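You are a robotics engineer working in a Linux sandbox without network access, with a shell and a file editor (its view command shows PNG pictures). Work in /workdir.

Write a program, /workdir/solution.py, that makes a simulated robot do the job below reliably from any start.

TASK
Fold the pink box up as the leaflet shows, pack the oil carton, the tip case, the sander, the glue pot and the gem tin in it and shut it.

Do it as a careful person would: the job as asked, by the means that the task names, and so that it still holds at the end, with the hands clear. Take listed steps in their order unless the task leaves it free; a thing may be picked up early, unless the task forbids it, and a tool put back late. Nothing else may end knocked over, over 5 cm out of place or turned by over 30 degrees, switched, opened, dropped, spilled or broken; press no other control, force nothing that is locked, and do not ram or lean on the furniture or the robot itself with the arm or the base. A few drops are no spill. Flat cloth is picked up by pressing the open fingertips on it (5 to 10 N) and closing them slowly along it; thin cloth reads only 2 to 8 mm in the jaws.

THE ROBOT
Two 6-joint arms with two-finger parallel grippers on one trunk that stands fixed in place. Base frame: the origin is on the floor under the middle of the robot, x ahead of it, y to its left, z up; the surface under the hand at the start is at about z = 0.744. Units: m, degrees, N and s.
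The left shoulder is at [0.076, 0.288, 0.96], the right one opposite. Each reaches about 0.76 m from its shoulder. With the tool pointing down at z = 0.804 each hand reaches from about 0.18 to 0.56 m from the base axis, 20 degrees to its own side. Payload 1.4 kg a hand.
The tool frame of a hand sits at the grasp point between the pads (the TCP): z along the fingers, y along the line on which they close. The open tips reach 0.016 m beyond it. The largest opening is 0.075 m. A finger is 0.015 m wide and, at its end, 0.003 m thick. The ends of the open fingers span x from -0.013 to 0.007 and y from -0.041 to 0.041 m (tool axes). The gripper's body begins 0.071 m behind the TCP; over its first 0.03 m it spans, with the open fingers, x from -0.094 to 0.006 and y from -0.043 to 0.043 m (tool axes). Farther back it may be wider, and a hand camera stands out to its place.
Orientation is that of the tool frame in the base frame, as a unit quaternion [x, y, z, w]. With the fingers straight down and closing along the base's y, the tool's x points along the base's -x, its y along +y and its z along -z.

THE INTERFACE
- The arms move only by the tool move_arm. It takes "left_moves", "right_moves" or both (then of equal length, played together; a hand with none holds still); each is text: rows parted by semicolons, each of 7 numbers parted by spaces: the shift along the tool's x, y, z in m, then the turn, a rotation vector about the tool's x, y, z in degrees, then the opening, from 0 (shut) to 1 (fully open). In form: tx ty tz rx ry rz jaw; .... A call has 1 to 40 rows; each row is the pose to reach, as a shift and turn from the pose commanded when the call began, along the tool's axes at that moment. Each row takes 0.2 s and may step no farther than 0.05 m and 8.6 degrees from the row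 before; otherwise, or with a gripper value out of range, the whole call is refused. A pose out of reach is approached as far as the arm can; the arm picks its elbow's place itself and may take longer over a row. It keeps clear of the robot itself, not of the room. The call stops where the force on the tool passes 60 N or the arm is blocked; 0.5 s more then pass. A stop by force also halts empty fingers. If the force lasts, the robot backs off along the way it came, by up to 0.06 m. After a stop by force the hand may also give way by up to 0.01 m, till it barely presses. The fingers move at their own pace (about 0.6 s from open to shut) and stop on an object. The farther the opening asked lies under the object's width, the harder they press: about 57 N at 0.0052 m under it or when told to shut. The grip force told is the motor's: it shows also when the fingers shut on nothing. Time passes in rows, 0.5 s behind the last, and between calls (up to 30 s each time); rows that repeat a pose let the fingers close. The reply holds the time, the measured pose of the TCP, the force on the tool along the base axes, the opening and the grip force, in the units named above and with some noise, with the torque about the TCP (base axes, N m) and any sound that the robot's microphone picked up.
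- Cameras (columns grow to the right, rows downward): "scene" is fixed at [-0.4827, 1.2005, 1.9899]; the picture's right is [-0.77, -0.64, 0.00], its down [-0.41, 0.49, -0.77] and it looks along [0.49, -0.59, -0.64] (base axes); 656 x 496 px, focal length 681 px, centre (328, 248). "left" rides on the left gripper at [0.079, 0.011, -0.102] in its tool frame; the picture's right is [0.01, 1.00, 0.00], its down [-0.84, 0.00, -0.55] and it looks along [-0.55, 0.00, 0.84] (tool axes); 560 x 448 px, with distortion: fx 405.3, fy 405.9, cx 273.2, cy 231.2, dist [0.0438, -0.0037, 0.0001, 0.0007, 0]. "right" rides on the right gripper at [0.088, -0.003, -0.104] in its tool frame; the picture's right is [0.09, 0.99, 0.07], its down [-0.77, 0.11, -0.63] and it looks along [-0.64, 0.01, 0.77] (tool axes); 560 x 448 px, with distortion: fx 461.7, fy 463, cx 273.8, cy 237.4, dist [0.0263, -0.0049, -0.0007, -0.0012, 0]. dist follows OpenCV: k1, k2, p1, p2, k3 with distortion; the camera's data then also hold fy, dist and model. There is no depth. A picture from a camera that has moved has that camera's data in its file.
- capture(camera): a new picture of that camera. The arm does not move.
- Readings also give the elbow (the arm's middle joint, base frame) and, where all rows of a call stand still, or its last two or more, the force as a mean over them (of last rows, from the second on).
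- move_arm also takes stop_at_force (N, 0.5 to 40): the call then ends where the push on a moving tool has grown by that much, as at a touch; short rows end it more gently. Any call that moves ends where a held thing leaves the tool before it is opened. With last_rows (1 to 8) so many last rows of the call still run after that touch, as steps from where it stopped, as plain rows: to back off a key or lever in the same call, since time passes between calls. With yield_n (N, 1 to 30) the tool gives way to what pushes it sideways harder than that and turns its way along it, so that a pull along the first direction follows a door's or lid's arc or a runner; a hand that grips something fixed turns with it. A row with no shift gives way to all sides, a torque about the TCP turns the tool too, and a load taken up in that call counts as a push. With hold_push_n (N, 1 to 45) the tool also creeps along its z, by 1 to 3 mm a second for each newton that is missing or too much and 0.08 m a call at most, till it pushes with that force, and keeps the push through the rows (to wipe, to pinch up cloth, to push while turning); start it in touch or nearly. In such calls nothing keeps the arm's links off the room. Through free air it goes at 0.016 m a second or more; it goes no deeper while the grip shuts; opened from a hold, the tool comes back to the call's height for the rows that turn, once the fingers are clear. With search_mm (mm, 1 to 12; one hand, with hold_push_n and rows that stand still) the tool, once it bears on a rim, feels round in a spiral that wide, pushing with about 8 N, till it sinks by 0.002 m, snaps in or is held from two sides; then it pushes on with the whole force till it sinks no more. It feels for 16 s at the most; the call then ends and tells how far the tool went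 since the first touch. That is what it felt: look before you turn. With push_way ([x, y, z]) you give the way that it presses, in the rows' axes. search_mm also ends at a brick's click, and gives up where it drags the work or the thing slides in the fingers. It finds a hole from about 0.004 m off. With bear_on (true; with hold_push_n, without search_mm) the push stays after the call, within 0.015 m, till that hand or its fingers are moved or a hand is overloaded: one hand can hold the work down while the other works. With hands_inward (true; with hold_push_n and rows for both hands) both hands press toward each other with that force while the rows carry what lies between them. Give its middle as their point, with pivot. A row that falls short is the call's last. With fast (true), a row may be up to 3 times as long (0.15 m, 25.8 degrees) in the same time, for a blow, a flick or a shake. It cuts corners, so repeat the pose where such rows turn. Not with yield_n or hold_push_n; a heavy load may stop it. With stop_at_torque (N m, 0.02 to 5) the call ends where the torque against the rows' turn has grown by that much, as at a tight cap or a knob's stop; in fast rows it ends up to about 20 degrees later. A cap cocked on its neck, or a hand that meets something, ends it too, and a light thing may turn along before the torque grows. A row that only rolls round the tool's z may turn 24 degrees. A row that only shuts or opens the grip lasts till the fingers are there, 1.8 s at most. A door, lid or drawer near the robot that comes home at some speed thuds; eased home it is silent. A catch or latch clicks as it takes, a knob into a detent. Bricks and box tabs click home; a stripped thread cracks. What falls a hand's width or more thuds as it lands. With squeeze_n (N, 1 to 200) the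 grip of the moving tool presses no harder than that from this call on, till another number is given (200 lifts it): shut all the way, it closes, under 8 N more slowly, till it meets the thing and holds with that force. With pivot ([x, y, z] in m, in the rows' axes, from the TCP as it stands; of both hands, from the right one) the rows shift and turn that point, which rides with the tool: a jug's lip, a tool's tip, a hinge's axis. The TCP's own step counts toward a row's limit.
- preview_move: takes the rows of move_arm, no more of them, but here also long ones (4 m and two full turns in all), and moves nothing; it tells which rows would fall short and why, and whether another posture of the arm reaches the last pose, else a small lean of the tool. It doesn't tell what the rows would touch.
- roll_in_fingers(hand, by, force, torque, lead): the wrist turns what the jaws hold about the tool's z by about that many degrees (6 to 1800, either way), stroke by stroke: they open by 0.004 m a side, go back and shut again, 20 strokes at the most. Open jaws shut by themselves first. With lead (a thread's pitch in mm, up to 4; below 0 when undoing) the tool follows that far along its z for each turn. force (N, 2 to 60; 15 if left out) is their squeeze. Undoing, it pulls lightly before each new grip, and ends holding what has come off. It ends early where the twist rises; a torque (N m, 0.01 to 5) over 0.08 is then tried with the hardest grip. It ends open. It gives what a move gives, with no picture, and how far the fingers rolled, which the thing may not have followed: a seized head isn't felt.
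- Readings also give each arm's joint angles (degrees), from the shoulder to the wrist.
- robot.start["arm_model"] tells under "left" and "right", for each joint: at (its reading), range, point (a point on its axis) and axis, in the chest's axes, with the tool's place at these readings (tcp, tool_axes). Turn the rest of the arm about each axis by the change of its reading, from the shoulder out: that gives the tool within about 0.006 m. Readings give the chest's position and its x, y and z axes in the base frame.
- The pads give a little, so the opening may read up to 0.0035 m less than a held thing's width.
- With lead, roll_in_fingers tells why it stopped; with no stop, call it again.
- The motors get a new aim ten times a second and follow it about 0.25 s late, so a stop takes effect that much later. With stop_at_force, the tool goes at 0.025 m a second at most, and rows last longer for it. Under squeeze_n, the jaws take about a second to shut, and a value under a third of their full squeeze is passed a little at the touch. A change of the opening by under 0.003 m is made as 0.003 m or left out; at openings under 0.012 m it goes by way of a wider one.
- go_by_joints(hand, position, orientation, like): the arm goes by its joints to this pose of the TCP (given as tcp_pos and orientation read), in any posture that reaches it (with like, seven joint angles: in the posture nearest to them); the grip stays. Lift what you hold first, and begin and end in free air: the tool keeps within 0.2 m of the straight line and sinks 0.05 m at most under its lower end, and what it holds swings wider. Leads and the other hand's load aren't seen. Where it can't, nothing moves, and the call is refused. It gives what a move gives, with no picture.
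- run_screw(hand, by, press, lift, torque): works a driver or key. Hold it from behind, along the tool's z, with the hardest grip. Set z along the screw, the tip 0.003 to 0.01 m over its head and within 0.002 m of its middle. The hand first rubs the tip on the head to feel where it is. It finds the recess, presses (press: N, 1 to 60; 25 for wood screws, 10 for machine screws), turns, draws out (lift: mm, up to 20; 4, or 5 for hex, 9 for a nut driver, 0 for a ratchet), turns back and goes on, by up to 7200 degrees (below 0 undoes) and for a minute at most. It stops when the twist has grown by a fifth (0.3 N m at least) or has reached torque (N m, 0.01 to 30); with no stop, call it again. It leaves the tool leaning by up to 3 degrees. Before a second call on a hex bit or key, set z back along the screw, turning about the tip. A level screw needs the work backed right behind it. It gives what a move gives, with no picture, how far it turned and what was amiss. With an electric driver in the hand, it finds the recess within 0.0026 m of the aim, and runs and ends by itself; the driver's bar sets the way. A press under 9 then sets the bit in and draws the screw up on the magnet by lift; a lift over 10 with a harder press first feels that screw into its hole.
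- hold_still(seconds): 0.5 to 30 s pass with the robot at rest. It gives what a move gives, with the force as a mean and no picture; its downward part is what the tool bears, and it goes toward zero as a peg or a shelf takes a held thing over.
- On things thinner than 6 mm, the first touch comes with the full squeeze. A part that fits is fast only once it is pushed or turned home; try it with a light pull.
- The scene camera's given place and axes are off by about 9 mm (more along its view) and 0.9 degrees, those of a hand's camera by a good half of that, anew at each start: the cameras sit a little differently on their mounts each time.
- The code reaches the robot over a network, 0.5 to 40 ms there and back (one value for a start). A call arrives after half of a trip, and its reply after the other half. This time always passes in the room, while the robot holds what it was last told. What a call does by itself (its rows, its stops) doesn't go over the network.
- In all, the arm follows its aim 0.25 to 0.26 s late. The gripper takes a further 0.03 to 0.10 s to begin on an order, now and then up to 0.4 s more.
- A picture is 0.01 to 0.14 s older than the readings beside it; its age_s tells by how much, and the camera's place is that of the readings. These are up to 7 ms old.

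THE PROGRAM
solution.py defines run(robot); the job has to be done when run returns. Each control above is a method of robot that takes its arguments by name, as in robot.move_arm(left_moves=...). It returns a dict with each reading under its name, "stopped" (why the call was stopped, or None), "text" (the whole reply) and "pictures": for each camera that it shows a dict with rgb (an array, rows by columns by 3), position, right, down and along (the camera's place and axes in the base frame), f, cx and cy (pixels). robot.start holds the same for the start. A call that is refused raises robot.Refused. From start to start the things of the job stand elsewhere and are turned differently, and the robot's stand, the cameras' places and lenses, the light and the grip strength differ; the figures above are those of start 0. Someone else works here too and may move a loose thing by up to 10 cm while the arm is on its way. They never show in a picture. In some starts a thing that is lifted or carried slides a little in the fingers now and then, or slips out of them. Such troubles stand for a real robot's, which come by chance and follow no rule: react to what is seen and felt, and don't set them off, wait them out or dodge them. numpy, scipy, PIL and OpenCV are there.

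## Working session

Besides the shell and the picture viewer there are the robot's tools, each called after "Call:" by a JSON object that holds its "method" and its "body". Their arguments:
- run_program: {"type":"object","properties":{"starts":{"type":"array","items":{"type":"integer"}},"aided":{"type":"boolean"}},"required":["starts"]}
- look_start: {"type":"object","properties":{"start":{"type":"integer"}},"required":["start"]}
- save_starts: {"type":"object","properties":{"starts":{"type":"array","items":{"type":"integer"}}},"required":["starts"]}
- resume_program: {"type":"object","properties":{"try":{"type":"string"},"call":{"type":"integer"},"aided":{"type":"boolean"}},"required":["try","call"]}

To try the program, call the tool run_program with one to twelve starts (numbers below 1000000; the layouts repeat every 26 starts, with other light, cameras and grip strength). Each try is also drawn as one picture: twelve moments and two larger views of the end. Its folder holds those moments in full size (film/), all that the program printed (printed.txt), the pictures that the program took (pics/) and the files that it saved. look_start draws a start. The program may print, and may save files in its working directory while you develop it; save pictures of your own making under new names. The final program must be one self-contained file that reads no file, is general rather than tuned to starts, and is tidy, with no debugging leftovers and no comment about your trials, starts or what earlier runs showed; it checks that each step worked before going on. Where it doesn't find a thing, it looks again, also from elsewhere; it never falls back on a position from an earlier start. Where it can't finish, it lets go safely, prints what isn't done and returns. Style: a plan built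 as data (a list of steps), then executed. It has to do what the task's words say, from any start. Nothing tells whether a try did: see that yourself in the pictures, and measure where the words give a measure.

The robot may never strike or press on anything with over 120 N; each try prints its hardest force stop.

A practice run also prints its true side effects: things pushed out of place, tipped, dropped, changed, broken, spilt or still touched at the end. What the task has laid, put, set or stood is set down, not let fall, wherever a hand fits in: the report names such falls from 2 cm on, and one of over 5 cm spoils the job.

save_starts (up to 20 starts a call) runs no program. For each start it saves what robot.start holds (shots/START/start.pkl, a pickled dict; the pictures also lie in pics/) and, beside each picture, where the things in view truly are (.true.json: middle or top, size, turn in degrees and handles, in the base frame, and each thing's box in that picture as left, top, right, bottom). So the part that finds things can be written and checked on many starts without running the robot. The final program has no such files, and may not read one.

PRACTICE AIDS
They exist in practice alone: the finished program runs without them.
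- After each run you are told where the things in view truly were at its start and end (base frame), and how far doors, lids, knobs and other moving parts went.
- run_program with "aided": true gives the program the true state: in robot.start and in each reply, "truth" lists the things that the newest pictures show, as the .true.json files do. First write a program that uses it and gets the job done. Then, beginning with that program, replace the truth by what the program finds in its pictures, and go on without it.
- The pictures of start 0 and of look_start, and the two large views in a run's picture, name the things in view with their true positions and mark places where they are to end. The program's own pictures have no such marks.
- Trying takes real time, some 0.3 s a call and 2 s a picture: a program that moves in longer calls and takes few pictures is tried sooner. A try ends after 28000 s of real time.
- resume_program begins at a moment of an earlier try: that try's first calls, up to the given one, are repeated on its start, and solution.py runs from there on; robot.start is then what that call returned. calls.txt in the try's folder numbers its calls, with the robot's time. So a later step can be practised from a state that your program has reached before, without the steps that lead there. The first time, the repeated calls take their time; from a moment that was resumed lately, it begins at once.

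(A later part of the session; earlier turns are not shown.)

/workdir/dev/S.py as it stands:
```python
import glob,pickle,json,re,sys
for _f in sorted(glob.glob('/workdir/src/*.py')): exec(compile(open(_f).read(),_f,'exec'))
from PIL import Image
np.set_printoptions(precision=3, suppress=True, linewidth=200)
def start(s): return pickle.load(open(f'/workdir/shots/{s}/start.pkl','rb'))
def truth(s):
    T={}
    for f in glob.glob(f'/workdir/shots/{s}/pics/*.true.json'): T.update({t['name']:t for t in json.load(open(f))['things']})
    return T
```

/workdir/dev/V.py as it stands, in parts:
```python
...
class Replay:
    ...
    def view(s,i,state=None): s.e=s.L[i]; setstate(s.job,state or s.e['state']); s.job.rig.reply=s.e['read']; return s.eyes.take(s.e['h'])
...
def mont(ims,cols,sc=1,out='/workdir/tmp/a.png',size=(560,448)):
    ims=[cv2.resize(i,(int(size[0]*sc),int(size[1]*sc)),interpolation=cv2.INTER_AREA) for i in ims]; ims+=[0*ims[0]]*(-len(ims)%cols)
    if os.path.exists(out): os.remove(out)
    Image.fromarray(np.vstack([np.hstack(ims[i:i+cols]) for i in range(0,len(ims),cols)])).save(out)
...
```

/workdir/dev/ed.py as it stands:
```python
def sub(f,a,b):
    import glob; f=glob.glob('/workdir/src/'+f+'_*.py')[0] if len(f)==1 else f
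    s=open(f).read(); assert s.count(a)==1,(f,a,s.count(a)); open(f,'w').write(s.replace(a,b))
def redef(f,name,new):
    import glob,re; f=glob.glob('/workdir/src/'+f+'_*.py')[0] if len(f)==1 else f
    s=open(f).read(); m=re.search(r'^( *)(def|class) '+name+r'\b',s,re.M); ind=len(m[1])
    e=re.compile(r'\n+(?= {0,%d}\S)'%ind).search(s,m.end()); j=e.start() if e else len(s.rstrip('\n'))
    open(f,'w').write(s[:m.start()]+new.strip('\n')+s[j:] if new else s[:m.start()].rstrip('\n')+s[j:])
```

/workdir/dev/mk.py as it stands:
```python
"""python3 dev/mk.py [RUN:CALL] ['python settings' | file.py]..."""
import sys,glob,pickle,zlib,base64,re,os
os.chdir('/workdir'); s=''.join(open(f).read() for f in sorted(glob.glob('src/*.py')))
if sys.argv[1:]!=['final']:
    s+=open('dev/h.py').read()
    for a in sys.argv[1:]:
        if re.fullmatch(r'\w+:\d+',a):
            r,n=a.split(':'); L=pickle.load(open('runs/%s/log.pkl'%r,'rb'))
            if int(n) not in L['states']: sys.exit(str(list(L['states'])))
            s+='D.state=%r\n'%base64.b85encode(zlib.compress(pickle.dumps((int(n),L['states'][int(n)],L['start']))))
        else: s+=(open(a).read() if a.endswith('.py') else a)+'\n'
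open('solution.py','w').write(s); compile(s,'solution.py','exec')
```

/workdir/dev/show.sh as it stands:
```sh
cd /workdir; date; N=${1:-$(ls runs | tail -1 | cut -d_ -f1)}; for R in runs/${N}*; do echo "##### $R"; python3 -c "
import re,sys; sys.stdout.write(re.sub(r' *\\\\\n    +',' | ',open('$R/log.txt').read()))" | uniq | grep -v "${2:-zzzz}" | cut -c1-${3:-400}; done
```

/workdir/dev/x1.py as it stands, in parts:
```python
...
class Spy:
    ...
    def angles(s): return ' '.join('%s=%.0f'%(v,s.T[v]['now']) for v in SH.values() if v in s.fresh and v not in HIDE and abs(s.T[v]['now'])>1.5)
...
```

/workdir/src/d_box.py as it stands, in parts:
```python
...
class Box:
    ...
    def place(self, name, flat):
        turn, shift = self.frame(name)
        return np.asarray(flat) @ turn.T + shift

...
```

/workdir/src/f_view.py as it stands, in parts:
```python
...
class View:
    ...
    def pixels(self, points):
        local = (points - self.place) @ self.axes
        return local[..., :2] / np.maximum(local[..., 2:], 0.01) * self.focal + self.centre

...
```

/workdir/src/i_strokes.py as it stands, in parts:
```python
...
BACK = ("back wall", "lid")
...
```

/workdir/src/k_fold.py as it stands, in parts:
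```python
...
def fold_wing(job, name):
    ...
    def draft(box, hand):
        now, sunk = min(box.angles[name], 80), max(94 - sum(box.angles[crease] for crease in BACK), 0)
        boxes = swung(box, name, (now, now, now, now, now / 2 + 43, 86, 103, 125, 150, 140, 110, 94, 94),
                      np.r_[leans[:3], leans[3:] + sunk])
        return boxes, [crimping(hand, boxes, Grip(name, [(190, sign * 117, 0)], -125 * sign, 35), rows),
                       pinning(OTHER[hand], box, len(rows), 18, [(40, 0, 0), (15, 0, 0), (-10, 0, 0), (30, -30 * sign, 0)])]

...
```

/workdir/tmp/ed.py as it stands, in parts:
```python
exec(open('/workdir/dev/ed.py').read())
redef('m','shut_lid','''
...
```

Call:
{"method": "resume_program", "body": {"try": "091_start0", "call": 685, "aided": true}}

```text
start 0: the program ran to its end; ended at 1123 s after 67 calls; force stops 0; side effects: none; picture: runs/093_start0/film.png
truly, at the start (base frame, m): pink box middle [0.391, 0.14, 0.746], turned -95.0 degrees; oil carton middle [0.503, -0.237, 0.761], turned 67.0 degrees; pink box inside top [0.393, 0.14, 0.747], turned -95.0 degrees; tip case middle [0.432, -0.192, 0.761], turned -121.0 degrees; sander middle [0.386, -0.177, 0.762], turned -115.0 degrees; glue pot middle [0.342, -0.166, 0.762], turned -162.0 degrees; gem tin middle [0.307, -0.115, 0.762], turned 36.0 degrees; pink box right front ear middle [0.278, 0.03, 0.746], turned to -0.0 degrees (shut 90.0, open 0.0); pink box front wall middle [0.291, 0.15, 0.746], turned to -0.0 degrees (shut 90.0, open 0.0); pink box right side middle [0.38, 0.02, 0.746], turned to 0.0 degrees (shut 90.0, open 0.0); kit goods board middle [0.39, -0.184, 0.748], turned -111.0 degrees; pink box wall top middle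 [0.264, 0.153, 0.746], turned to -0.0 degrees (shut 90.0, open 0.0); pink box inner wall middle [0.237, 0.155, 0.746], turned to 0.0 degrees (shut 90.0, open 0.0); pink box right back ear middle [0.48, 0.011, 0.746], turned to 0.0 degrees (shut 90.0, open 0.0); pink box back wall middle [0.492, 0.131, 0.746], turned to -0.0 degrees (shut 90.0, open 0.0); pink box left front ear middle [0.301, 0.27, 0.746], turned to -0.0 degrees (shut 90.0, open 0.0)
truly, at the end (base frame, m): pink box middle [0.384, 0.017, 0.746], turned -8.0 degrees; pink box wall top middle [0.374, -0.056, 0.794], turned to 86.2 degrees (shut 90.0, open 0.0); pink box lid middle [0.385, 0.024, 0.795], turned to 91.4 degrees (shut 90.0, open 0.0); pink box lid flap middle [0.376, -0.048, 0.777], turned to 88.0 degrees (shut 90.0, open 0.0); pink box left front ear middle [0.308, -0.047, 0.769], turned to 89.6 degrees (shut 90.0, open 0.0); pink box inner wall middle [0.375, -0.052, 0.771], turned to 93.0 degrees (shut 90.0, open 0.0); pink box front wall middle [0.374, -0.059, 0.77], turned to 89.4 degrees (shut 90.0, open 0.0); pink box left lid wing middle [0.297, 0.033, 0.777], turned to 98.3 degrees (shut 90.0, open 0.0); pink box left side middle [0.289, 0.03, 0.77], turned to 91.4 degrees (shut 90.0, open 0.0); pink box left back ear middle [0.326, 0.099, 0.769], turned to 89.5 degrees (shut 90.0, open 0.0); pink box back wall middle [0.395, 0.094, 0.77], turned to 87.3 degrees (shut 90.0, open 0.0); pink box right lid wing middle [0.475, 0.008, 0.777], turned to 92.9 degrees (shut 90.0, open 0.0); pink box right side middle [0.48, 0.004, 0.77], turned to 90.2 degrees (shut 90.0, open 0.0); kit goods board middle [0.391, -0.185, 0.748], turned -111.0 degrees
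truly, parts that move: pink box right front ear turns from 90 (shut) to 0 (open) degrees: -0 at the start, -0 to -0 on the way, -0 at the end; pink box front wall turns from 90 (shut) to 0 (open) degrees: -0 at the start, -0 to 89.4 on the way, 89.4 at the end; pink box right side turns from 90 (shut) to 0 (open) degrees: 0 at the start, 0 to 90.2 on the way, 90.2 at the end; pink box wall top turns from 90 (shut) to 0 (open) degrees: -0 at the start, -0 to 86.2 on the way, 86.2 at the end; pink box inner wall turns from 90 (shut) to 0 (open) degrees: 0 at the start, 0 to 93 on the way, 93 at the end; pink box right back ear turns from 90 (shut) to 0 (open) degrees: 0 at the start, 0 to 91.1 on the way, 89.4 at the end; pink box back wall turns from 90 (shut) to 0 (open) degrees: -0 at the start, -0 to 90.6 on the way, 87.3 at the end; pink box left front ear turns from 90 (shut) to 0 (open) degrees: -0 at the start, -0 to 89.6 on the way, 89.6 at the end
```

```bash
cd /workdir && bash dev/show.sh 093 zzz 200
```

```text
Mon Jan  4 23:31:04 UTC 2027
##### runs/093_start0
== lid #685 t1083 cpu1
 > tuck_draft #685
  .stand right -,0.8 rej0 1s
    690 r -122,0,75 e-0,2,0 g0.0 l 163,0,46 e0,1,-3 g0.0 LBE=92 FW=89 WT=86 IW=93 BW=37 LID=42 LW=99 RW=94
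    693 r -91,0,25 e-2,2,0 g0.0 l 134,0,52 e-0,-1,-0 g0.0 RBE=91
    696 r -80,0,25 e-0,1,-1 g0.0 l 123,-0,54 e-0,-1,1 g0.0 
    699 r -80,0,25 e1,0,-0 g0.0 l 91,0,68 e-2,2,-1 g0.0 BW=65 LID=48
    702 r -80,0,25 e1,1,-0 g0.0 l 71,0,69 e-1,3,-1 g0.0 BW=80 LID=55
    705 r -80,0,25 e1,-0,-1 g0.0 l 56,-0,63 e-0,4,-3 g0.0 BW=91 LID=74 FL=65
    708 r -116,0,60 e-0,1,0 g0.0 l 56,-0,63 e-0,4,-3 g0.0 
    711 r -65,-0,143 e-1,1,-2 g44.9 l 56,-0,63 e-0,4,-3 g0.0 LS=91
    714 r -53,-0,113 e-3,2,-1 g44.9 l 56,-0,63 e-0,4,-3 g0.0 
    717 r -61,0,96 e-0,1,-1 g44.9 l 56,-0,63 e-1,4,-3 g0.0 
    720 r -61,0,96 e0,1,-1 g44.9 l 92,0,70 e-1,-1,-0 g0.0 LID=69
    723 r -61,0,96 e0,1,-1 g44.9 l 94,-0,36 e-1,2,-1 g0.0 
    726 r -51,-0,92 e-1,1,1 g44.9 l 84,0,36 e0,3,-1 g0.0 BW=85 LID=72
    729 r -42,0,88 e2,1,3 g45.1 l 84,0,36 e-3,4,-1 g0.0 FL=75
    732 r -35,0,86 e5,1,1 g45.4 l 84,0,36 e-3,4,-1 g0.0 FL=104
    735 r -41,0,60 e5,1,1 g45.4 l 84,0,36 e-3,4,-1 g0.0 LID=83 FL=107
    738 r -46,-0,61 e7,0,1 g54.4 l 84,0,36 e-3,3,-2 g0.0 FL=92
    741 r -57,0,61 e4,-1,1 g74.5 l 84,0,36 e0,3,-3 g0.0 
    744 r -58,0,49 e-0,-1,-4 g74.5 l 94,-0,36 e-1,2,-4 g0.0 BW=88 LID=91 FL=88
    747 r -66,0,105 e-1,-0,-0 g74.5 l 122,0,75 e-1,-0,-1 g0.0 
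  look v43 0.81 (378,12,82) d -6,-5,-1,-0.1 LS=90/91 RS=90/90 LFE=90/90 RFE=90/? LBE=99/90 RBE=88/? FW=90/89 WT=90/86 IW=90/93 BW=88/87 LID=91/91 LW=101/98 RW=94/93 FL=88/88
== end #752 t1122 cpu3
```

```bash
cd /workdir; sed -n '/== back wall/,$p' runs/091_start17/log.txt | cut -c1-170; echo; sed -n '/== right wing/,/== flap/p' runs/091_start3/log.txt | cut -c1-250;  sed -n '/== right back/,/== left front/p' runs/091_start11/log.txt | cut -c1-250
```

```text
== back wall #371 t550 cpu50
 > raise_back #371
  shift to 360,200 -40
  look v145 0.92 (362,196,-40) d -12,3,0,-0.3 
  .stand right -,5.5,-,2.2,-,1.8,-,3.1,-,3.1,-,-,-,2.8,-,1.8,-,1.8,-,3.7,-,-,-,3.1 rej6 15s
  glance v148 0.62 (362,197,-41) d -11,3,1,-1.0 
  look v151 0.85 (362,201,-42) d -11,4,1,0.4 BW=45/? LID=17/19
 > crease_lid #416
  shift to 360,100 0
  look v154 0.73 (357,95,-0) d -10,2,1,0.6 BW=42/? LID=20/?
  .stand right -,-,-,0.6,0.1,-,-,0.0,0.0,-,0.4 rej0 4s
  glance v157 0.78 (355,95,-0) d -12,2,1,0.6 BW=42/42
  !! 436 the left forearm leant on something, up to 5 N
  look v160 0.75 (356,98,0) d -11,3,1,0.2 LBE=89/? RBE=89/91 BW=46/? LID=52/50
== left wing #444 t668 cpu71
 > roll_tab #444
  shift to 440,60 0
  look v163 0.87 (441,58,-0) d -11,3,1,-0.3 
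  .stand left -,-,-,-,3.1,-,-,-,0.4,-,0.1,2.2,1.7,0.1,0.0,0.2,- rej0 7s
  glance v166 0.79 (446,63,-0) d -11,4,1,-0.4 BW=47/48
  look v169 0.83 (446,62,-0) d -12,2,1,0.5 LW=60/60
 > fold_wing #475
  shift to 360,220 20
  look v172 0.83 (364,222,20) d -12,2,1,0.3 LID=48/50
  .stand left 2.9,-,1.0,-,-,-,1.5,-,1.5,-,-,-,0.9,-,1.5,0.3,-,-,0.1,0.8,- rej5 10s
  glance v175 0.63 (366,224,20) d -11,2,1,0.3 LW=65/60
    gap 0.0
  look v178 0.83 (373,219,18) d -11,1,1,0.2 LW=62/60
 > fold_wing #512
  .stand left 0.9,- rej0 1s
  glance v181 0.56 (376,222,18) d -10,1,1,-0.2 LBE=92/91 BW=51/50
    gap 0.0
  look v184 0.80 (381,219,16) d -10,1,1,0.3 LBE=89/91
 > fold_wing #528
  shift to 360,220 20
  look v187 0.85 (362,213,20) d -10,2,1,0.7 RBE=85/?
  .stand left 1.6,-,1.6,-,-,-,1.1,-,1.5,-,-,-,0.8,-,2.2,0.4,-,0.1,0.0,0.8,- rej3 9s
  glance v190 0.63 (365,216,19) d -10,1,1,0.3 LBE=92/91
    gap 0.0
  look v193 0.83 (367,215,19) d -10,1,1,0.3 LID=51/50 LW=59/60
 > fold_wing #564
  .stand left 0.8,- rej0 1s
  glance v196 0.58 (370,219,19) d -10,1,1,-0.3 LID=47/50 LW=62/60
    gap 0.0
  look v199 0.84 (377,215,17) d -9,1,1,0.5 LBE=90/91 LID=50/50
GAVE UP left wing
== end #586 t915 cpu104

== right wing #470 t730 cpu77
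 > roll_tab #470
  shift to 380,140 0
  look v169 0.83 (381,139,0) d 2,-0,1,0.3 RBE=93/93 LW=93/94
  .stand right -,-,-,0.2,0.1,0.3,-,0.1,0.0,-,0.2 rej0 4s
  glance v172 0.73 (381,137,-0) d 2,-2,1,-0.1 
  look v175 0.84 (381,137,-0) d 1,-1,1,-0.1 BW=51/49 LID=38/42 RW=60/61
 > fold_wing #499
  shift to 360,220 -50
  look v178 0.84 (357,222,-50) d 1,0,1,-0.1 
  .stand right -,-,-,2.0,-,-,-,-,-,2.6,-,1.6,-,-,-,1.0,0.2,1.0,-,2.7,0.1,-,1.0 rej2 8s
  glance v181 0.72 (357,223,-51) d -0,1,1,-0.6 BW=48/48
    gap 5.0
  !! 527 right hand out of reach, approached as far as the arm can: row 10 (row 10: the arm would meet the robot's body
right wing: a pose was out of reach
  !! 533 right hand out of reach, approached as far as the arm can: row 1 (row 1: the arm would meet the robot's body; 
  look v184 0.79 (355,229,-48) d 2,-0,1,0.8 RW=94/94
 > fold_wing #542
  .stand right -,1.3,-,2.1,-,-,-,-,-,2.0 rej0 3s
  glance v187 0.74 (354,231,-49) d -0,2,1,-0.4 
    gap 6.2
  look v190 0.81 (355,228,-49) d 1,-1,1,0.2 LID=42/42 RW=99/99
== flap #560 t889 cpu95
== right back ear #167 t218 cpu32
 > roll_tab #167
  .stand left 0.1,0.2 rej0 2s
  !! 171 right hand out of reach, approached as far as the arm can: row 10 (row 10: the arm would meet the other arm; s
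right back ear: a pose was out of reach
  !! 174 right hand out of reach, approached as far as the arm can: row 1 (row 1: the arm would meet the other arm; sho
  !! 185 stopped in row 2 (left hand): the arm was blocked (arm near the other arm); the commanded pose is now the meas
 > roll_tab #187
  .stand left 0.1,1.5 rej0 2s
  glance v76 0.79 (383,167,9) d -3,3,-0,0.4 LS=69/68 RBE=-8/-8
  look v79 0.85 (384,167,9) d -3,2,-0,0.5 RBE=37/36
 > fold_ear #204
  .stand right 0.3,0.2 rej0 1s
  glance v82 0.77 (384,168,9) d -3,3,-0,0.3 RBE=33/36
    gap 3.6
  look v85 0.82 (385,167,9) d -1,1,-0,0.5 RBE=92/91
== left front ear #221 t288 cpu41
```

```bash
cd /workdir && for s in 3 5; do echo "## $s"; python3 -c "
import re,sys; sys.stdout.write(re.sub(r' *\\\\\n +',' | ',open('runs/091_start$s/log.txt').read()))" | sed -n '/== oil/,/== lid/p' | cut -c1-200; done
```

```text
## 3
== oil carton #592 t948 cpu106
  sight v202 glu 2,-2,0 tip 4,-1,-0 san 4,-1,-1
  sight v205 glu 4,-0,0 oil 3,3,-1 tip 4,1,0
 > stow #602
  .stand right -,0.2 rej3 3s
  glance v208 0.85 (340,102,-19) d 2,0,1,0.5 RBE=90/? BW=45/?
  sight v209 gem 4,-1,0 glu 3,-2,0 san 4,0,0
    settle 1,0,2 e 0,0,-0 | gap 0.0 \
oil carton: the fingers missed the glue pot
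  look v212 0.81 (339,101,-20) d 1,-1,1,0.1 
 > stow #625
  .stand right 1.2,0.2 rej0 2s
  glance v215 0.83 (340,102,-19) d 2,0,1,0.5 FL=63/?
  sight v216 glu 4,-1,0 san 4,-2,-0
    settle 2,-1,4 e 2,-1,14 | gap 23.2 | gap 23.1 | settle -2,1,4 e -1,1,13 | sight v219 san 4,-0,0 IN -18,36
 > stow #645
  .stand right -,0.0 rej0 2s
  glance v222 0.82 (340,102,-20) d 2,-0,1,0.5 RW=102/99
  sight v223 glu 3,0,0 tip 2,-0,-0
    settle 2,1,2 e 2,-1,0 | gap 30.8 | gap 30.8 | settle 0,1,1 e -1,-1,-1 | sight v226 glu 3,-1,0 IN -19,-67
 > stow #664
  .stand right 3.1,0.1 rej0 2s
  glance v229 0.84 (340,102,-20) d 2,0,1,0.5 LBE=94/?
  sight v230 gem 3,0,0
    settle 0,2,2 e -1,0,1 | gap 33.5 | gap 33.5 | settle 1,-0,2 e 1,-1,1 | sight v233 gem 3,1,0 IN -20,-25
 > stow #684
  .stand right 5.7,0.4 rej0 1s
  glance v236 0.75 (340,102,-20) d 2,-0,1,0.2 RBE=92/93
  sight v237 tip 2,1,0
    settle 0,1,2 e -0,1,2 | gap 36.5 | gap 36.5 | settle 1,0,2 e -1,-1,-1 | sight v240 tip 3,0,-0 IN 28,-42
 > stow #704
  shift to 320,100 0
  look v243 0.82 (319,103,0) d 1,1,1,0.4 LBE=91/93 BW=42/?
  .stand right -,3.2,-,4.5,3.8,0.7,0.3,0.6,-,0.3,0.0,5.4,0.8 rej0 6s
  glance v246 0.84 (320,103,0) d 2,1,1,0.5 RBE=89/93 BW=39/? LW=97/94 RW=98/99
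  sight v247 oil 2,3,0
    settle -1,1,-1 e -1,-1,0 | gap 30.4 | gap 30.4 | settle 2,2,3 e -2,-2,0 | sight v250 oil 4,-1,0 IN 29,33
== tip case #740 t1161 cpu131
== sander #740 t1161 cpu131
== glue pot #740 t1161 cpu131
== gem tin #740 t1161 cpu131
== lid #740 t1161 cpu131
## 5
== oil carton #528 t868 cpu85
  sight v187 gem -13,-2,0 glu -13,-3,0 oil -13,-2,0 tip -13,-3,-0 san -13,-3,-0
 > stow #533
  .stand right -,0.1 rej0 1s
  glance v190 0.87 (360,102,-20) d -12,0,3,-0.6 LW=96/94 RW=90/94
  sight v191 gem -14,2,0 glu -13,0,0 tip -13,0,-0 san -13,1,-0
    settle 1,-1,2 e 0,-1,1 | gap 32.5 | gap 32.5 | settle 0,2,2 e 0,0,-0 | sight v194 glu -11,1,0 IN -19,-62
 > stow #552
  .stand right -,0.1 rej0 1s
  glance v197 0.85 (358,103,-20) d -13,1,3,0.2 
  sight v198 gem -12,-1,0
    settle 2,-0,3 e 1,-1,0 | gap 0.0 \
oil carton: the fingers missed the gem tin
  look v201 0.82 (358,102,-20) d -13,0,3,0.0 RW=94/94
 > stow #572
  .stand right 3.8,0.5 rej0 1s
  glance v204 0.86 (359,103,-19) d -12,1,2,0.7 LBE=94/92 BW=45/? FL=63/65
  sight v205 oil -13,0,0 san -13,1,-1
    settle 2,0,3 e 0,1,1 | gap 26.5 | gap 26.5 | settle 1,1,1 e -1,-1,6 | sight v208 san -11,1,1 IN -19,38
 > stow #592
  .stand right -,0.3 rej0 1s
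  glance v211 0.85 (358,103,-20) d -13,1,2,0.0 RBE=94/?
  sight v212 gem -13,1,0 tip -12,1,0
    settle -0,0,2 e -0,-1,1 | gap 34.5 | gap 34.5 | settle 1,1,2 e -2,0,-0 | sight v215 tip -12,2,1 IN 25,-40
 > stow #611
  .stand right -,0.1 rej1 2s
  glance v218 0.81 (358,102,-20) d -13,0,2,0.4 
  sight v219 gem -13,-0,0
    settle 2,-2,1 e 1,-1,-0 | gap 35.0 | gap 35.0 | settle 2,0,0 e -1,-2,1 | sight v222 gem -12,1,0 IN -21,-25
 > stow #631
  .stand right -,5.1,-,5.1,-,5.1,-,5.1,-,5.1,-,5.4,-,5.1,-,5.5,-,5.4,-,-,-,5.1,-,5.1 rej0 8s
  glance v225 0.79 (358,103,-20) d -13,1,2,-0.3 
  sight v226 oil -14,0,0
    settle 1,-1,2 e 1,-1,1 | gap 29.3 | gap 29.3 | settle 1,2,2 e -3,-3,0 | sight v229 oil -10,2,-0 IN 31,36
== tip case #661 t1050 cpu107
== sander #661 t1050 cpu107
== glue pot #661 t1050 cpu107
== gem tin #661 t1050 cpu107
== lid #661 t1050 cpu107
```

```bash
cd /workdir && python3 dev/mk.py 091_start17:1 2>&1 | tr ',' '\n' | tail -12 | tr '\n' ' '; python3 dev/mk.py 091_start17:496 'D.verbose=("fold_wing",); D.tries=1; D.snap=("scene","hand"); D.stop="right wing"'
```

```text
 416  428  444  459  475  496  512  528  548  564  580  586] 
```

Call:
{"method": "resume_program", "body": {"try": "091_start17", "call": 496, "aided": true}}

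```text
start 17: the program ran to its end; ended at 801 s after 77 calls; force stops 0; side effects: none; picture: runs/094_start17/film.png
truly, at the start (base frame, m): pink box middle [0.422, 0.049, 0.739], turned -132.0 degrees; oil carton middle [0.434, -0.371, 0.756], turned 170.0 degrees; pink box inside top [0.423, 0.048, 0.741], turned -132.0 degrees; tip case middle [0.403, -0.318, 0.755], turned 20.0 degrees; sander middle [0.375, -0.247, 0.757], turned 11.0 degrees; glue pot middle [0.316, -0.201, 0.755], turned -33.0 degrees; gem tin middle [0.351, -0.139, 0.756], turned -28.0 degrees; pink box right front ear middle [0.265, 0.027, 0.739], turned to -0.0 degrees (shut 90.0, open 0.0); pink box right side middle [0.342, -0.042, 0.739], turned to 0.0 degrees (shut 90.0, open 0.0); kit goods board middle [0.361, -0.268, 0.742], turned -152.0 degrees; pink box front wall middle [0.346, 0.116, 0.739], turned to -0.0 degrees (shut 90.0, open 0.0); pink box wall top middle [0.326, 0.134, 0.739], turned to -0.0 degrees (shut 90.0, open 0.0); pink box inner wall middle [0.306, 0.152, 0.739], turned to 0.0 degrees (shut 90.0, open 0.0); pink box right back ear middle [0.417, -0.108, 0.739], turned to 0.0 degrees (shut 90.0, open 0.0); pink box back wall middle [0.497, -0.018, 0.739], turned to -0.0 degrees (shut 90.0, open 0.0); pink box left front ear middle [0.425, 0.207, 0.739], turned to -0.0 degrees (shut 90.0, open 0.0)
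truly, at the end (base frame, m): pink box middle [0.385, 0.224, 0.739], turned -72.0 degrees; oil carton middle [0.434, -0.371, 0.756], turned 170.0 degrees; pink box inside top [0.387, 0.224, 0.741], turned -72.0 degrees; tip case middle [0.403, -0.318, 0.755], turned 20.0 degrees; sander middle [0.375, -0.247, 0.757], turned 11.0 degrees; glue pot middle [0.316, -0.201, 0.755], turned -33.0 degrees; gem tin middle [0.351, -0.139, 0.756], turned -28.0 degrees; pink box lid flap middle [0.461, 0.248, 0.936], turned to 1.2 degrees (shut 90.0, open 0.0); pink box left lid wing middle [0.43, 0.344, 0.847], turned to 60.3 degrees (shut 90.0, open 0.0); pink box lid middle [0.476, 0.252, 0.847], turned to 50.1 degrees (shut 90.0, open 0.0); pink box wall top middle [0.315, 0.202, 0.788], turned to 84.0 degrees (shut 90.0, open 0.0); pink box right lid wing middle [0.509, 0.147, 0.849], turned to 0.6 degrees (shut 90.0, open 0.0); pink box inner wall middle [0.319, 0.203, 0.764], turned to 95.1 degrees (shut 90.0, open 0.0); pink box front wall middle [0.312, 0.201, 0.763], turned to 89.4 degrees (shut 90.0, open 0.0); pink box left side middle [0.356, 0.315, 0.763], turned to 91.6 degrees (shut 90.0, open 0.0); pink box right side middle [0.414, 0.132, 0.763], turned to 90.8 degrees (shut 90.0, open 0.0)
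truly, parts that move: pink box right front ear turns from 90 (shut) to 0 (open) degrees: -0 at the start, -20 to 172 on the way, 89.6 at the end; pink box right side turns from 90 (shut) to 0 (open) degrees: 0 at the start, 0 to 143.2 on the way, 90.8 at the end; pink box front wall turns from 90 (shut) to 0 (open) degrees: -0 at the start, -1.4 to 91.4 on the way, 89.4 at the end; pink box wall top turns from 90 (shut) to 0 (open) degrees: -0 at the start, -0 to 97.5 on the way, 84 at the end; pink box inner wall turns from 90 (shut) to 0 (open) degrees: 0 at the start, 0 to 109.3 on the way, 95.1 at the end; pink box right back ear turns from 90 (shut) to 0 (open) degrees: 0 at the start, -19.9 to 172 on the way, 91 at the end; pink box back wall turns from 90 (shut) to 0 (open) degrees: -0 at the start, -1.3 to 68.2 on the way, 49.9 at the end; pink box left front ear turns from 90 (shut) to 0 (open) degrees: -0 at the start, -27 to 172 on the way, 89.6 at the end
```

```bash
cd /workdir && bash dev/show.sh "" zzz 200
```

```text
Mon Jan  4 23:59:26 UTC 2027
##### runs/094_start17
== left wing #496 t752 cpu1
 > fold_wing #496
  .stand left 0.8,- rej0 1s
    501 r 15,0,13 e-1,-1,-1 g0.0 LS=90 RS=91 RFE=90 RBE=91 FW=89 WT=84 IW=95 BW=49 LW=60
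    504 r 15,0,1 e5,3,9 g0.0 
    507 r 15,0,1 e-2,1,-1 g0.0 
  glance v9 0.63 (367,226,20) d -11,2,1,0.5 LS=90/90 RS=90/91 LFE=90/? RFE=90/90 LBE=90/91 RBE=89/91 FW=90/89 WT=90/84 IW=90/95 BW=49/49 LID=49/49 LW=64/60
    513 l 107,142,147 e0,0,-1 g40.9 LBE=91 LID=49
    516 l 98,114,101 e-1,-0,-2 g40.9 
    519 l 94,100,100 e1,-1,-1 g46.8 
    522 l 54,104,94 e2,-1,1 g35.8 BW=65 LID=57
    525 l 48,98,91 e4,2,2 g38.9 LW=66
    528 l 45,92,89 e7,3,2 g38.9 LID=67
    531 l 48,85,91 e14,7,4 g35.8 
    534 l 58,79,95 e13,4,7 g29.8 BW=68 LW=60
    537 l 73,73,100 e-5,-12,8 g0.0 BW=64 LID=61
    gap 0.0
    540 l 76,76,99 e1,-2,2 g25.6 BW=66 LID=64
    543 l 81,90,99 e2,-0,0 g35.2 
    546 l 90,104,100 e1,-1,-1 g46.2 BW=58 LID=56
    549 l 78,139,140 e0,0,-1 g46.2 BW=50 LID=50
    552 r 15,0,1 e7,-1,9 g0.0 
    555 r 15,0,13 e2,-2,-0 g0.0 
    558 r 15,0,72 e0,-4,-3 g0.0 
  look v44 0.83 (375,224,18) d -10,0,1,0.2 
GAVE UP left wing
    568 l 3,189,253 e-0,-1,0 g75.0 r -39,14,247 e-1,-0,4 g75.0 
    571 l 3,189,253 e-0,-1,0 g75.0 r -39,14,247 e-1,-0,4 g75.0 
== end #573 t801 cpu3
```

```bash
cd /workdir && python3 dev/V.py 094_start17 4 0.62 15 17 19 21 16 18 20 22
```

```text
(no output)
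```

View /workdir/tmp/a.png

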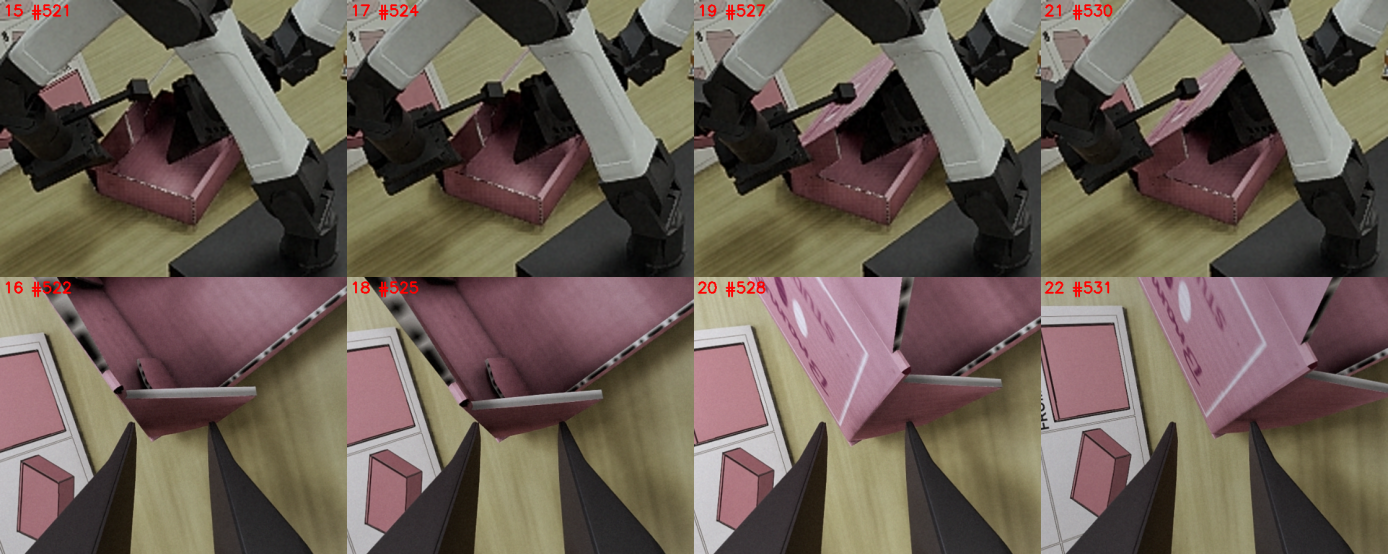

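```bash
cd /workdir && python3 - <<'E'
exec(open('dev/ed.py').read())
sub('k',"max(94 - sum(box.angles[crease] for crease in BACK), 0)","88 - sum(box.angles[crease] for crease in BACK)")
E
python3 dev/mk.py 091_start17:496 'D.verbose=("fold_wing",); D.brief=True; D.tries=1; D.snap=("scene","hand"); D.stop="right wing"'; grep -h -B2 -A1 'gap' runs/091_start{0,3,5,11,22}/log.txt | grep -E -A1 'glance.*(LW|RW|BW|LID)' | cut -c1-150 | head -20; python3 - <<'E'
exec(open('/workdir/dev/V.py').read())
R=Replay('094_start17'); ims=[]
for i in (15,17,19):
    v=R.view(i); x,y=v.pixels(R.job.box.place('floor',[.06,.096,.07])).astype(int); ims.append(cv2.resize(v.rgb[y-32:y+32,x-40:x+40],(560,448),interpolation=cv2.INTER_CUBIC))
mont(ims,3,.8)
E
```

```text
  glance v184 0.64 (358,102,-22) d -12,-3,-2,-1.2 RBE=91/91 BW=47/48 RW=63/61
    gap 5.0
--
  glance v181 0.72 (357,223,-51) d -0,1,1,-0.6 BW=48/48
    gap 5.0
--
  glance v157 0.76 (357,97,20) d -14,0,3,0.2 LW=63/61
    gap 5.0
--
  glance v166 0.73 (365,161,20) d -1,-0,1,0.4 LW=64/61
    gap 5.1
--
  glance v190 0.82 (376,224,-41) d 3,-1,1,-1.5 RW=67/61
    gap 5.7
```

Call:
{"method": "resume_program", "body": {"try": "091_start17", "call": 496, "aided": true}}

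```text
start 17: the program ran to its end; ended at 801 s after 77 calls; force stops 0; side effects: none; picture: runs/095_start17/film.png
truly, at the start (base frame, m): pink box middle [0.422, 0.049, 0.739], turned -132.0 degrees; oil carton middle [0.434, -0.371, 0.756], turned 170.0 degrees; pink box inside top [0.423, 0.048, 0.741], turned -132.0 degrees; tip case middle [0.403, -0.318, 0.755], turned 20.0 degrees; sander middle [0.375, -0.247, 0.757], turned 11.0 degrees; glue pot middle [0.316, -0.201, 0.755], turned -33.0 degrees; gem tin middle [0.351, -0.139, 0.756], turned -28.0 degrees; pink box right front ear middle [0.265, 0.027, 0.739], turned to -0.0 degrees (shut 90.0, open 0.0); pink box right side middle [0.342, -0.042, 0.739], turned to 0.0 degrees (shut 90.0, open 0.0); kit goods board middle [0.361, -0.268, 0.742], turned -152.0 degrees; pink box front wall middle [0.346, 0.116, 0.739], turned to -0.0 degrees (shut 90.0, open 0.0); pink box wall top middle [0.326, 0.134, 0.739], turned to -0.0 degrees (shut 90.0, open 0.0); pink box inner wall middle [0.306, 0.152, 0.739], turned to 0.0 degrees (shut 90.0, open 0.0); pink box right back ear middle [0.417, -0.108, 0.739], turned to 0.0 degrees (shut 90.0, open 0.0); pink box back wall middle [0.497, -0.018, 0.739], turned to -0.0 degrees (shut 90.0, open 0.0); pink box left front ear middle [0.425, 0.207, 0.739], turned to -0.0 degrees (shut 90.0, open 0.0)
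truly, at the end (base frame, m): pink box middle [0.378, 0.224, 0.739], turned -70.0 degrees; oil carton middle [0.434, -0.371, 0.756], turned 170.0 degrees; pink box inside top [0.38, 0.224, 0.741], turned -70.0 degrees; tip case middle [0.403, -0.318, 0.755], turned 20.0 degrees; sander middle [0.375, -0.247, 0.757], turned 11.0 degrees; glue pot middle [0.316, -0.201, 0.755], turned -33.0 degrees; gem tin middle [0.351, -0.139, 0.756], turned -28.0 degrees; pink box lid flap middle [0.452, 0.251, 0.936], turned to 0.4 degrees (shut 90.0, open 0.0); pink box left lid wing middle [0.417, 0.346, 0.847], turned to 60.3 degrees (shut 90.0, open 0.0); pink box lid middle [0.467, 0.256, 0.847], turned to 50.2 degrees (shut 90.0, open 0.0); pink box wall top middle [0.309, 0.198, 0.788], turned to 84.0 degrees (shut 90.0, open 0.0); pink box right lid wing middle [0.504, 0.152, 0.849], turned to 0.6 degrees (shut 90.0, open 0.0); pink box inner wall middle [0.313, 0.2, 0.764], turned to 95.1 degrees (shut 90.0, open 0.0); pink box front wall middle [0.306, 0.197, 0.763], turned to 89.4 degrees (shut 90.0, open 0.0); pink box left side middle [0.345, 0.314, 0.763], turned to 89.7 degrees (shut 90.0, open 0.0); pink box right side middle [0.411, 0.133, 0.763], turned to 90.8 degrees (shut 90.0, open 0.0)
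truly, parts that move: pink box right front ear turns from 90 (shut) to 0 (open) degrees: -0 at the start, -0 to -0 on the way, -0 at the end; pink box right side turns from 90 (shut) to 0 (open) degrees: 0 at the start, 0 to 90.8 on the way, 90.8 at the end; pink box front wall turns from 90 (shut) to 0 (open) degrees: -0 at the start, -0 to 89.4 on the way, 89.4 at the end; pink box wall top turns from 90 (shut) to 0 (open) degrees: -0 at the start, -0 to 84 on the way, 84 at the end; pink box inner wall turns from 90 (shut) to 0 (open) degrees: 0 at the start, 0 to 95.1 on the way, 95.1 at the end; pink box right back ear turns from 90 (shut) to 0 (open) degrees: 0 at the start, 0 to 91.1 on the way, 91 at the end; pink box back wall turns from 90 (shut) to 0 (open) degrees: -0 at the start, -0 to 66.9 on the way, 50.1 at the end; pink box left front ear turns from 90 (shut) to 0 (open) degrees: -0 at the start, -0 to -0 on the way, -0 at the end
```

```bash
cd /workdir && bash dev/show.sh "" zzz 400
```

```text
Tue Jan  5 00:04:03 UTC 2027
##### runs/095_start17
== left wing #496 t752 cpu0
 > fold_wing #496
  .stand left 0.7,- rej0 1s
     0,-3,-2 LS=90 RS=91 LBE=91 RBE=91 FW=89 WT=84 IW=95 BW=49 LW=60 | 5,2,8 | -1,1,-1  \
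  glance v9 0.67 (368,225,20) d -10,1,1,0.4 LS=90/90 RS=90/91 LFE=90/? RFE=90/? LBE=91/91 RBE=88/91 FW=90/89 WT=90/84 IW=90/95 BW=51/49 LID=47/49 LW=63/60
     0,-0,-1 LID=49 | -1,-0,-1 | 0,0,-1 | 2,1,0 BW=59 LID=53 | 3,1,1 BW=63 LID=57 | 8,1,3 BW=67 LID=61 LW=63 | 14,3,5 LW=60 | -3,-18,12 | -4,-15,8 BW=58 LID=56 | gap 0.0
     1,-1,0 | 1,-1,-0 | 1,0,-1 | 1,0,-0 BW=50 LID=50 | 2,-0,9 | 1,-2,-1 | 0,-4,-2  \
  look v44 0.85 (368,225,21) d -10,1,1,0.6 LID=50/50
GAVE UP left wing
     -1,-1,1 | -1,-1,1  \
== end #573 t801 cpu2
```

View /workdir/tmp/a.png

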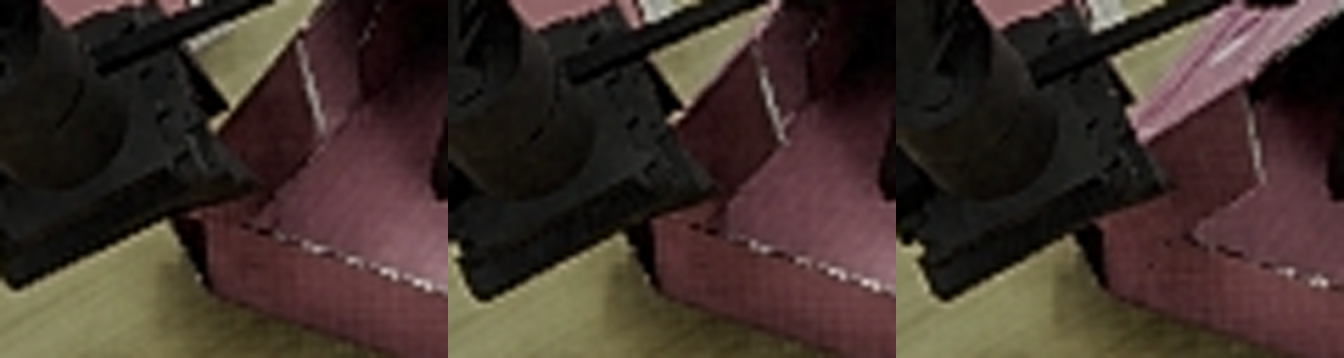

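```bash
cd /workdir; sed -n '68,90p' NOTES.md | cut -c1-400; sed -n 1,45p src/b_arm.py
```

```text
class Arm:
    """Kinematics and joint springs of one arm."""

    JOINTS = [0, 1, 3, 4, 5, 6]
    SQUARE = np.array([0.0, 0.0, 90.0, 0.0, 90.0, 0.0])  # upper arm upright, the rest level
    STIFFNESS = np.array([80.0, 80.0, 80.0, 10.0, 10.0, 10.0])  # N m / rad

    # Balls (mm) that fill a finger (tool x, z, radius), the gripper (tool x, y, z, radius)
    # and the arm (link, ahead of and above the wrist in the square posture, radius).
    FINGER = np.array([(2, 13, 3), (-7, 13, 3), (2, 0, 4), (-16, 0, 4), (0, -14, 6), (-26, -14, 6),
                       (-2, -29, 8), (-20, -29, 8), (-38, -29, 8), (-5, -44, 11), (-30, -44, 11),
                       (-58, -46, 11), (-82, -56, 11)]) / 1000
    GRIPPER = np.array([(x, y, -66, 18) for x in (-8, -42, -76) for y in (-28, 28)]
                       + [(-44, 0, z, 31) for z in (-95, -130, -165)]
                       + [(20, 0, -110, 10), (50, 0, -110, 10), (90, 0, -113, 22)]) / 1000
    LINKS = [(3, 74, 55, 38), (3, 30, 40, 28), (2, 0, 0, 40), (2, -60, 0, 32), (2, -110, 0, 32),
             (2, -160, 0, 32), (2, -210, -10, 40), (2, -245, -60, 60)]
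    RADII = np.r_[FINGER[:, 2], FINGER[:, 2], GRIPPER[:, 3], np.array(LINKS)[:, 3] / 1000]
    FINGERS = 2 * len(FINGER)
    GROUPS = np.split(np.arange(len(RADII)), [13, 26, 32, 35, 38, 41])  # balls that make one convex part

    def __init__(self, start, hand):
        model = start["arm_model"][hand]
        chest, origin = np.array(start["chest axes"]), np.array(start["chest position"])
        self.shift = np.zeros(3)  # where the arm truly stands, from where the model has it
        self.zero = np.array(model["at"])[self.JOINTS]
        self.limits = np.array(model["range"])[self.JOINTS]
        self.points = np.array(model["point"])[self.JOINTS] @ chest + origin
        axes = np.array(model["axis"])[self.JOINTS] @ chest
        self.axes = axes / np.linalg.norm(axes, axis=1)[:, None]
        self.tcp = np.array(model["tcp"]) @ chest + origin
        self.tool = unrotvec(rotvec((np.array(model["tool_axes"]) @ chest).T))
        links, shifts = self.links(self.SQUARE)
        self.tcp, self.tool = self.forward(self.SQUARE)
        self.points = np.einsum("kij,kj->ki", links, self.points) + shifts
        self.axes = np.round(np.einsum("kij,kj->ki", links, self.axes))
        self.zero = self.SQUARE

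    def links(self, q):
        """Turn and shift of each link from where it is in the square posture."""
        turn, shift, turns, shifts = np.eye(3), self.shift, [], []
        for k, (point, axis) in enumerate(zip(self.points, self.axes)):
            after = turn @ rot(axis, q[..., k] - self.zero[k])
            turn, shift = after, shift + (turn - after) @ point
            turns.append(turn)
```

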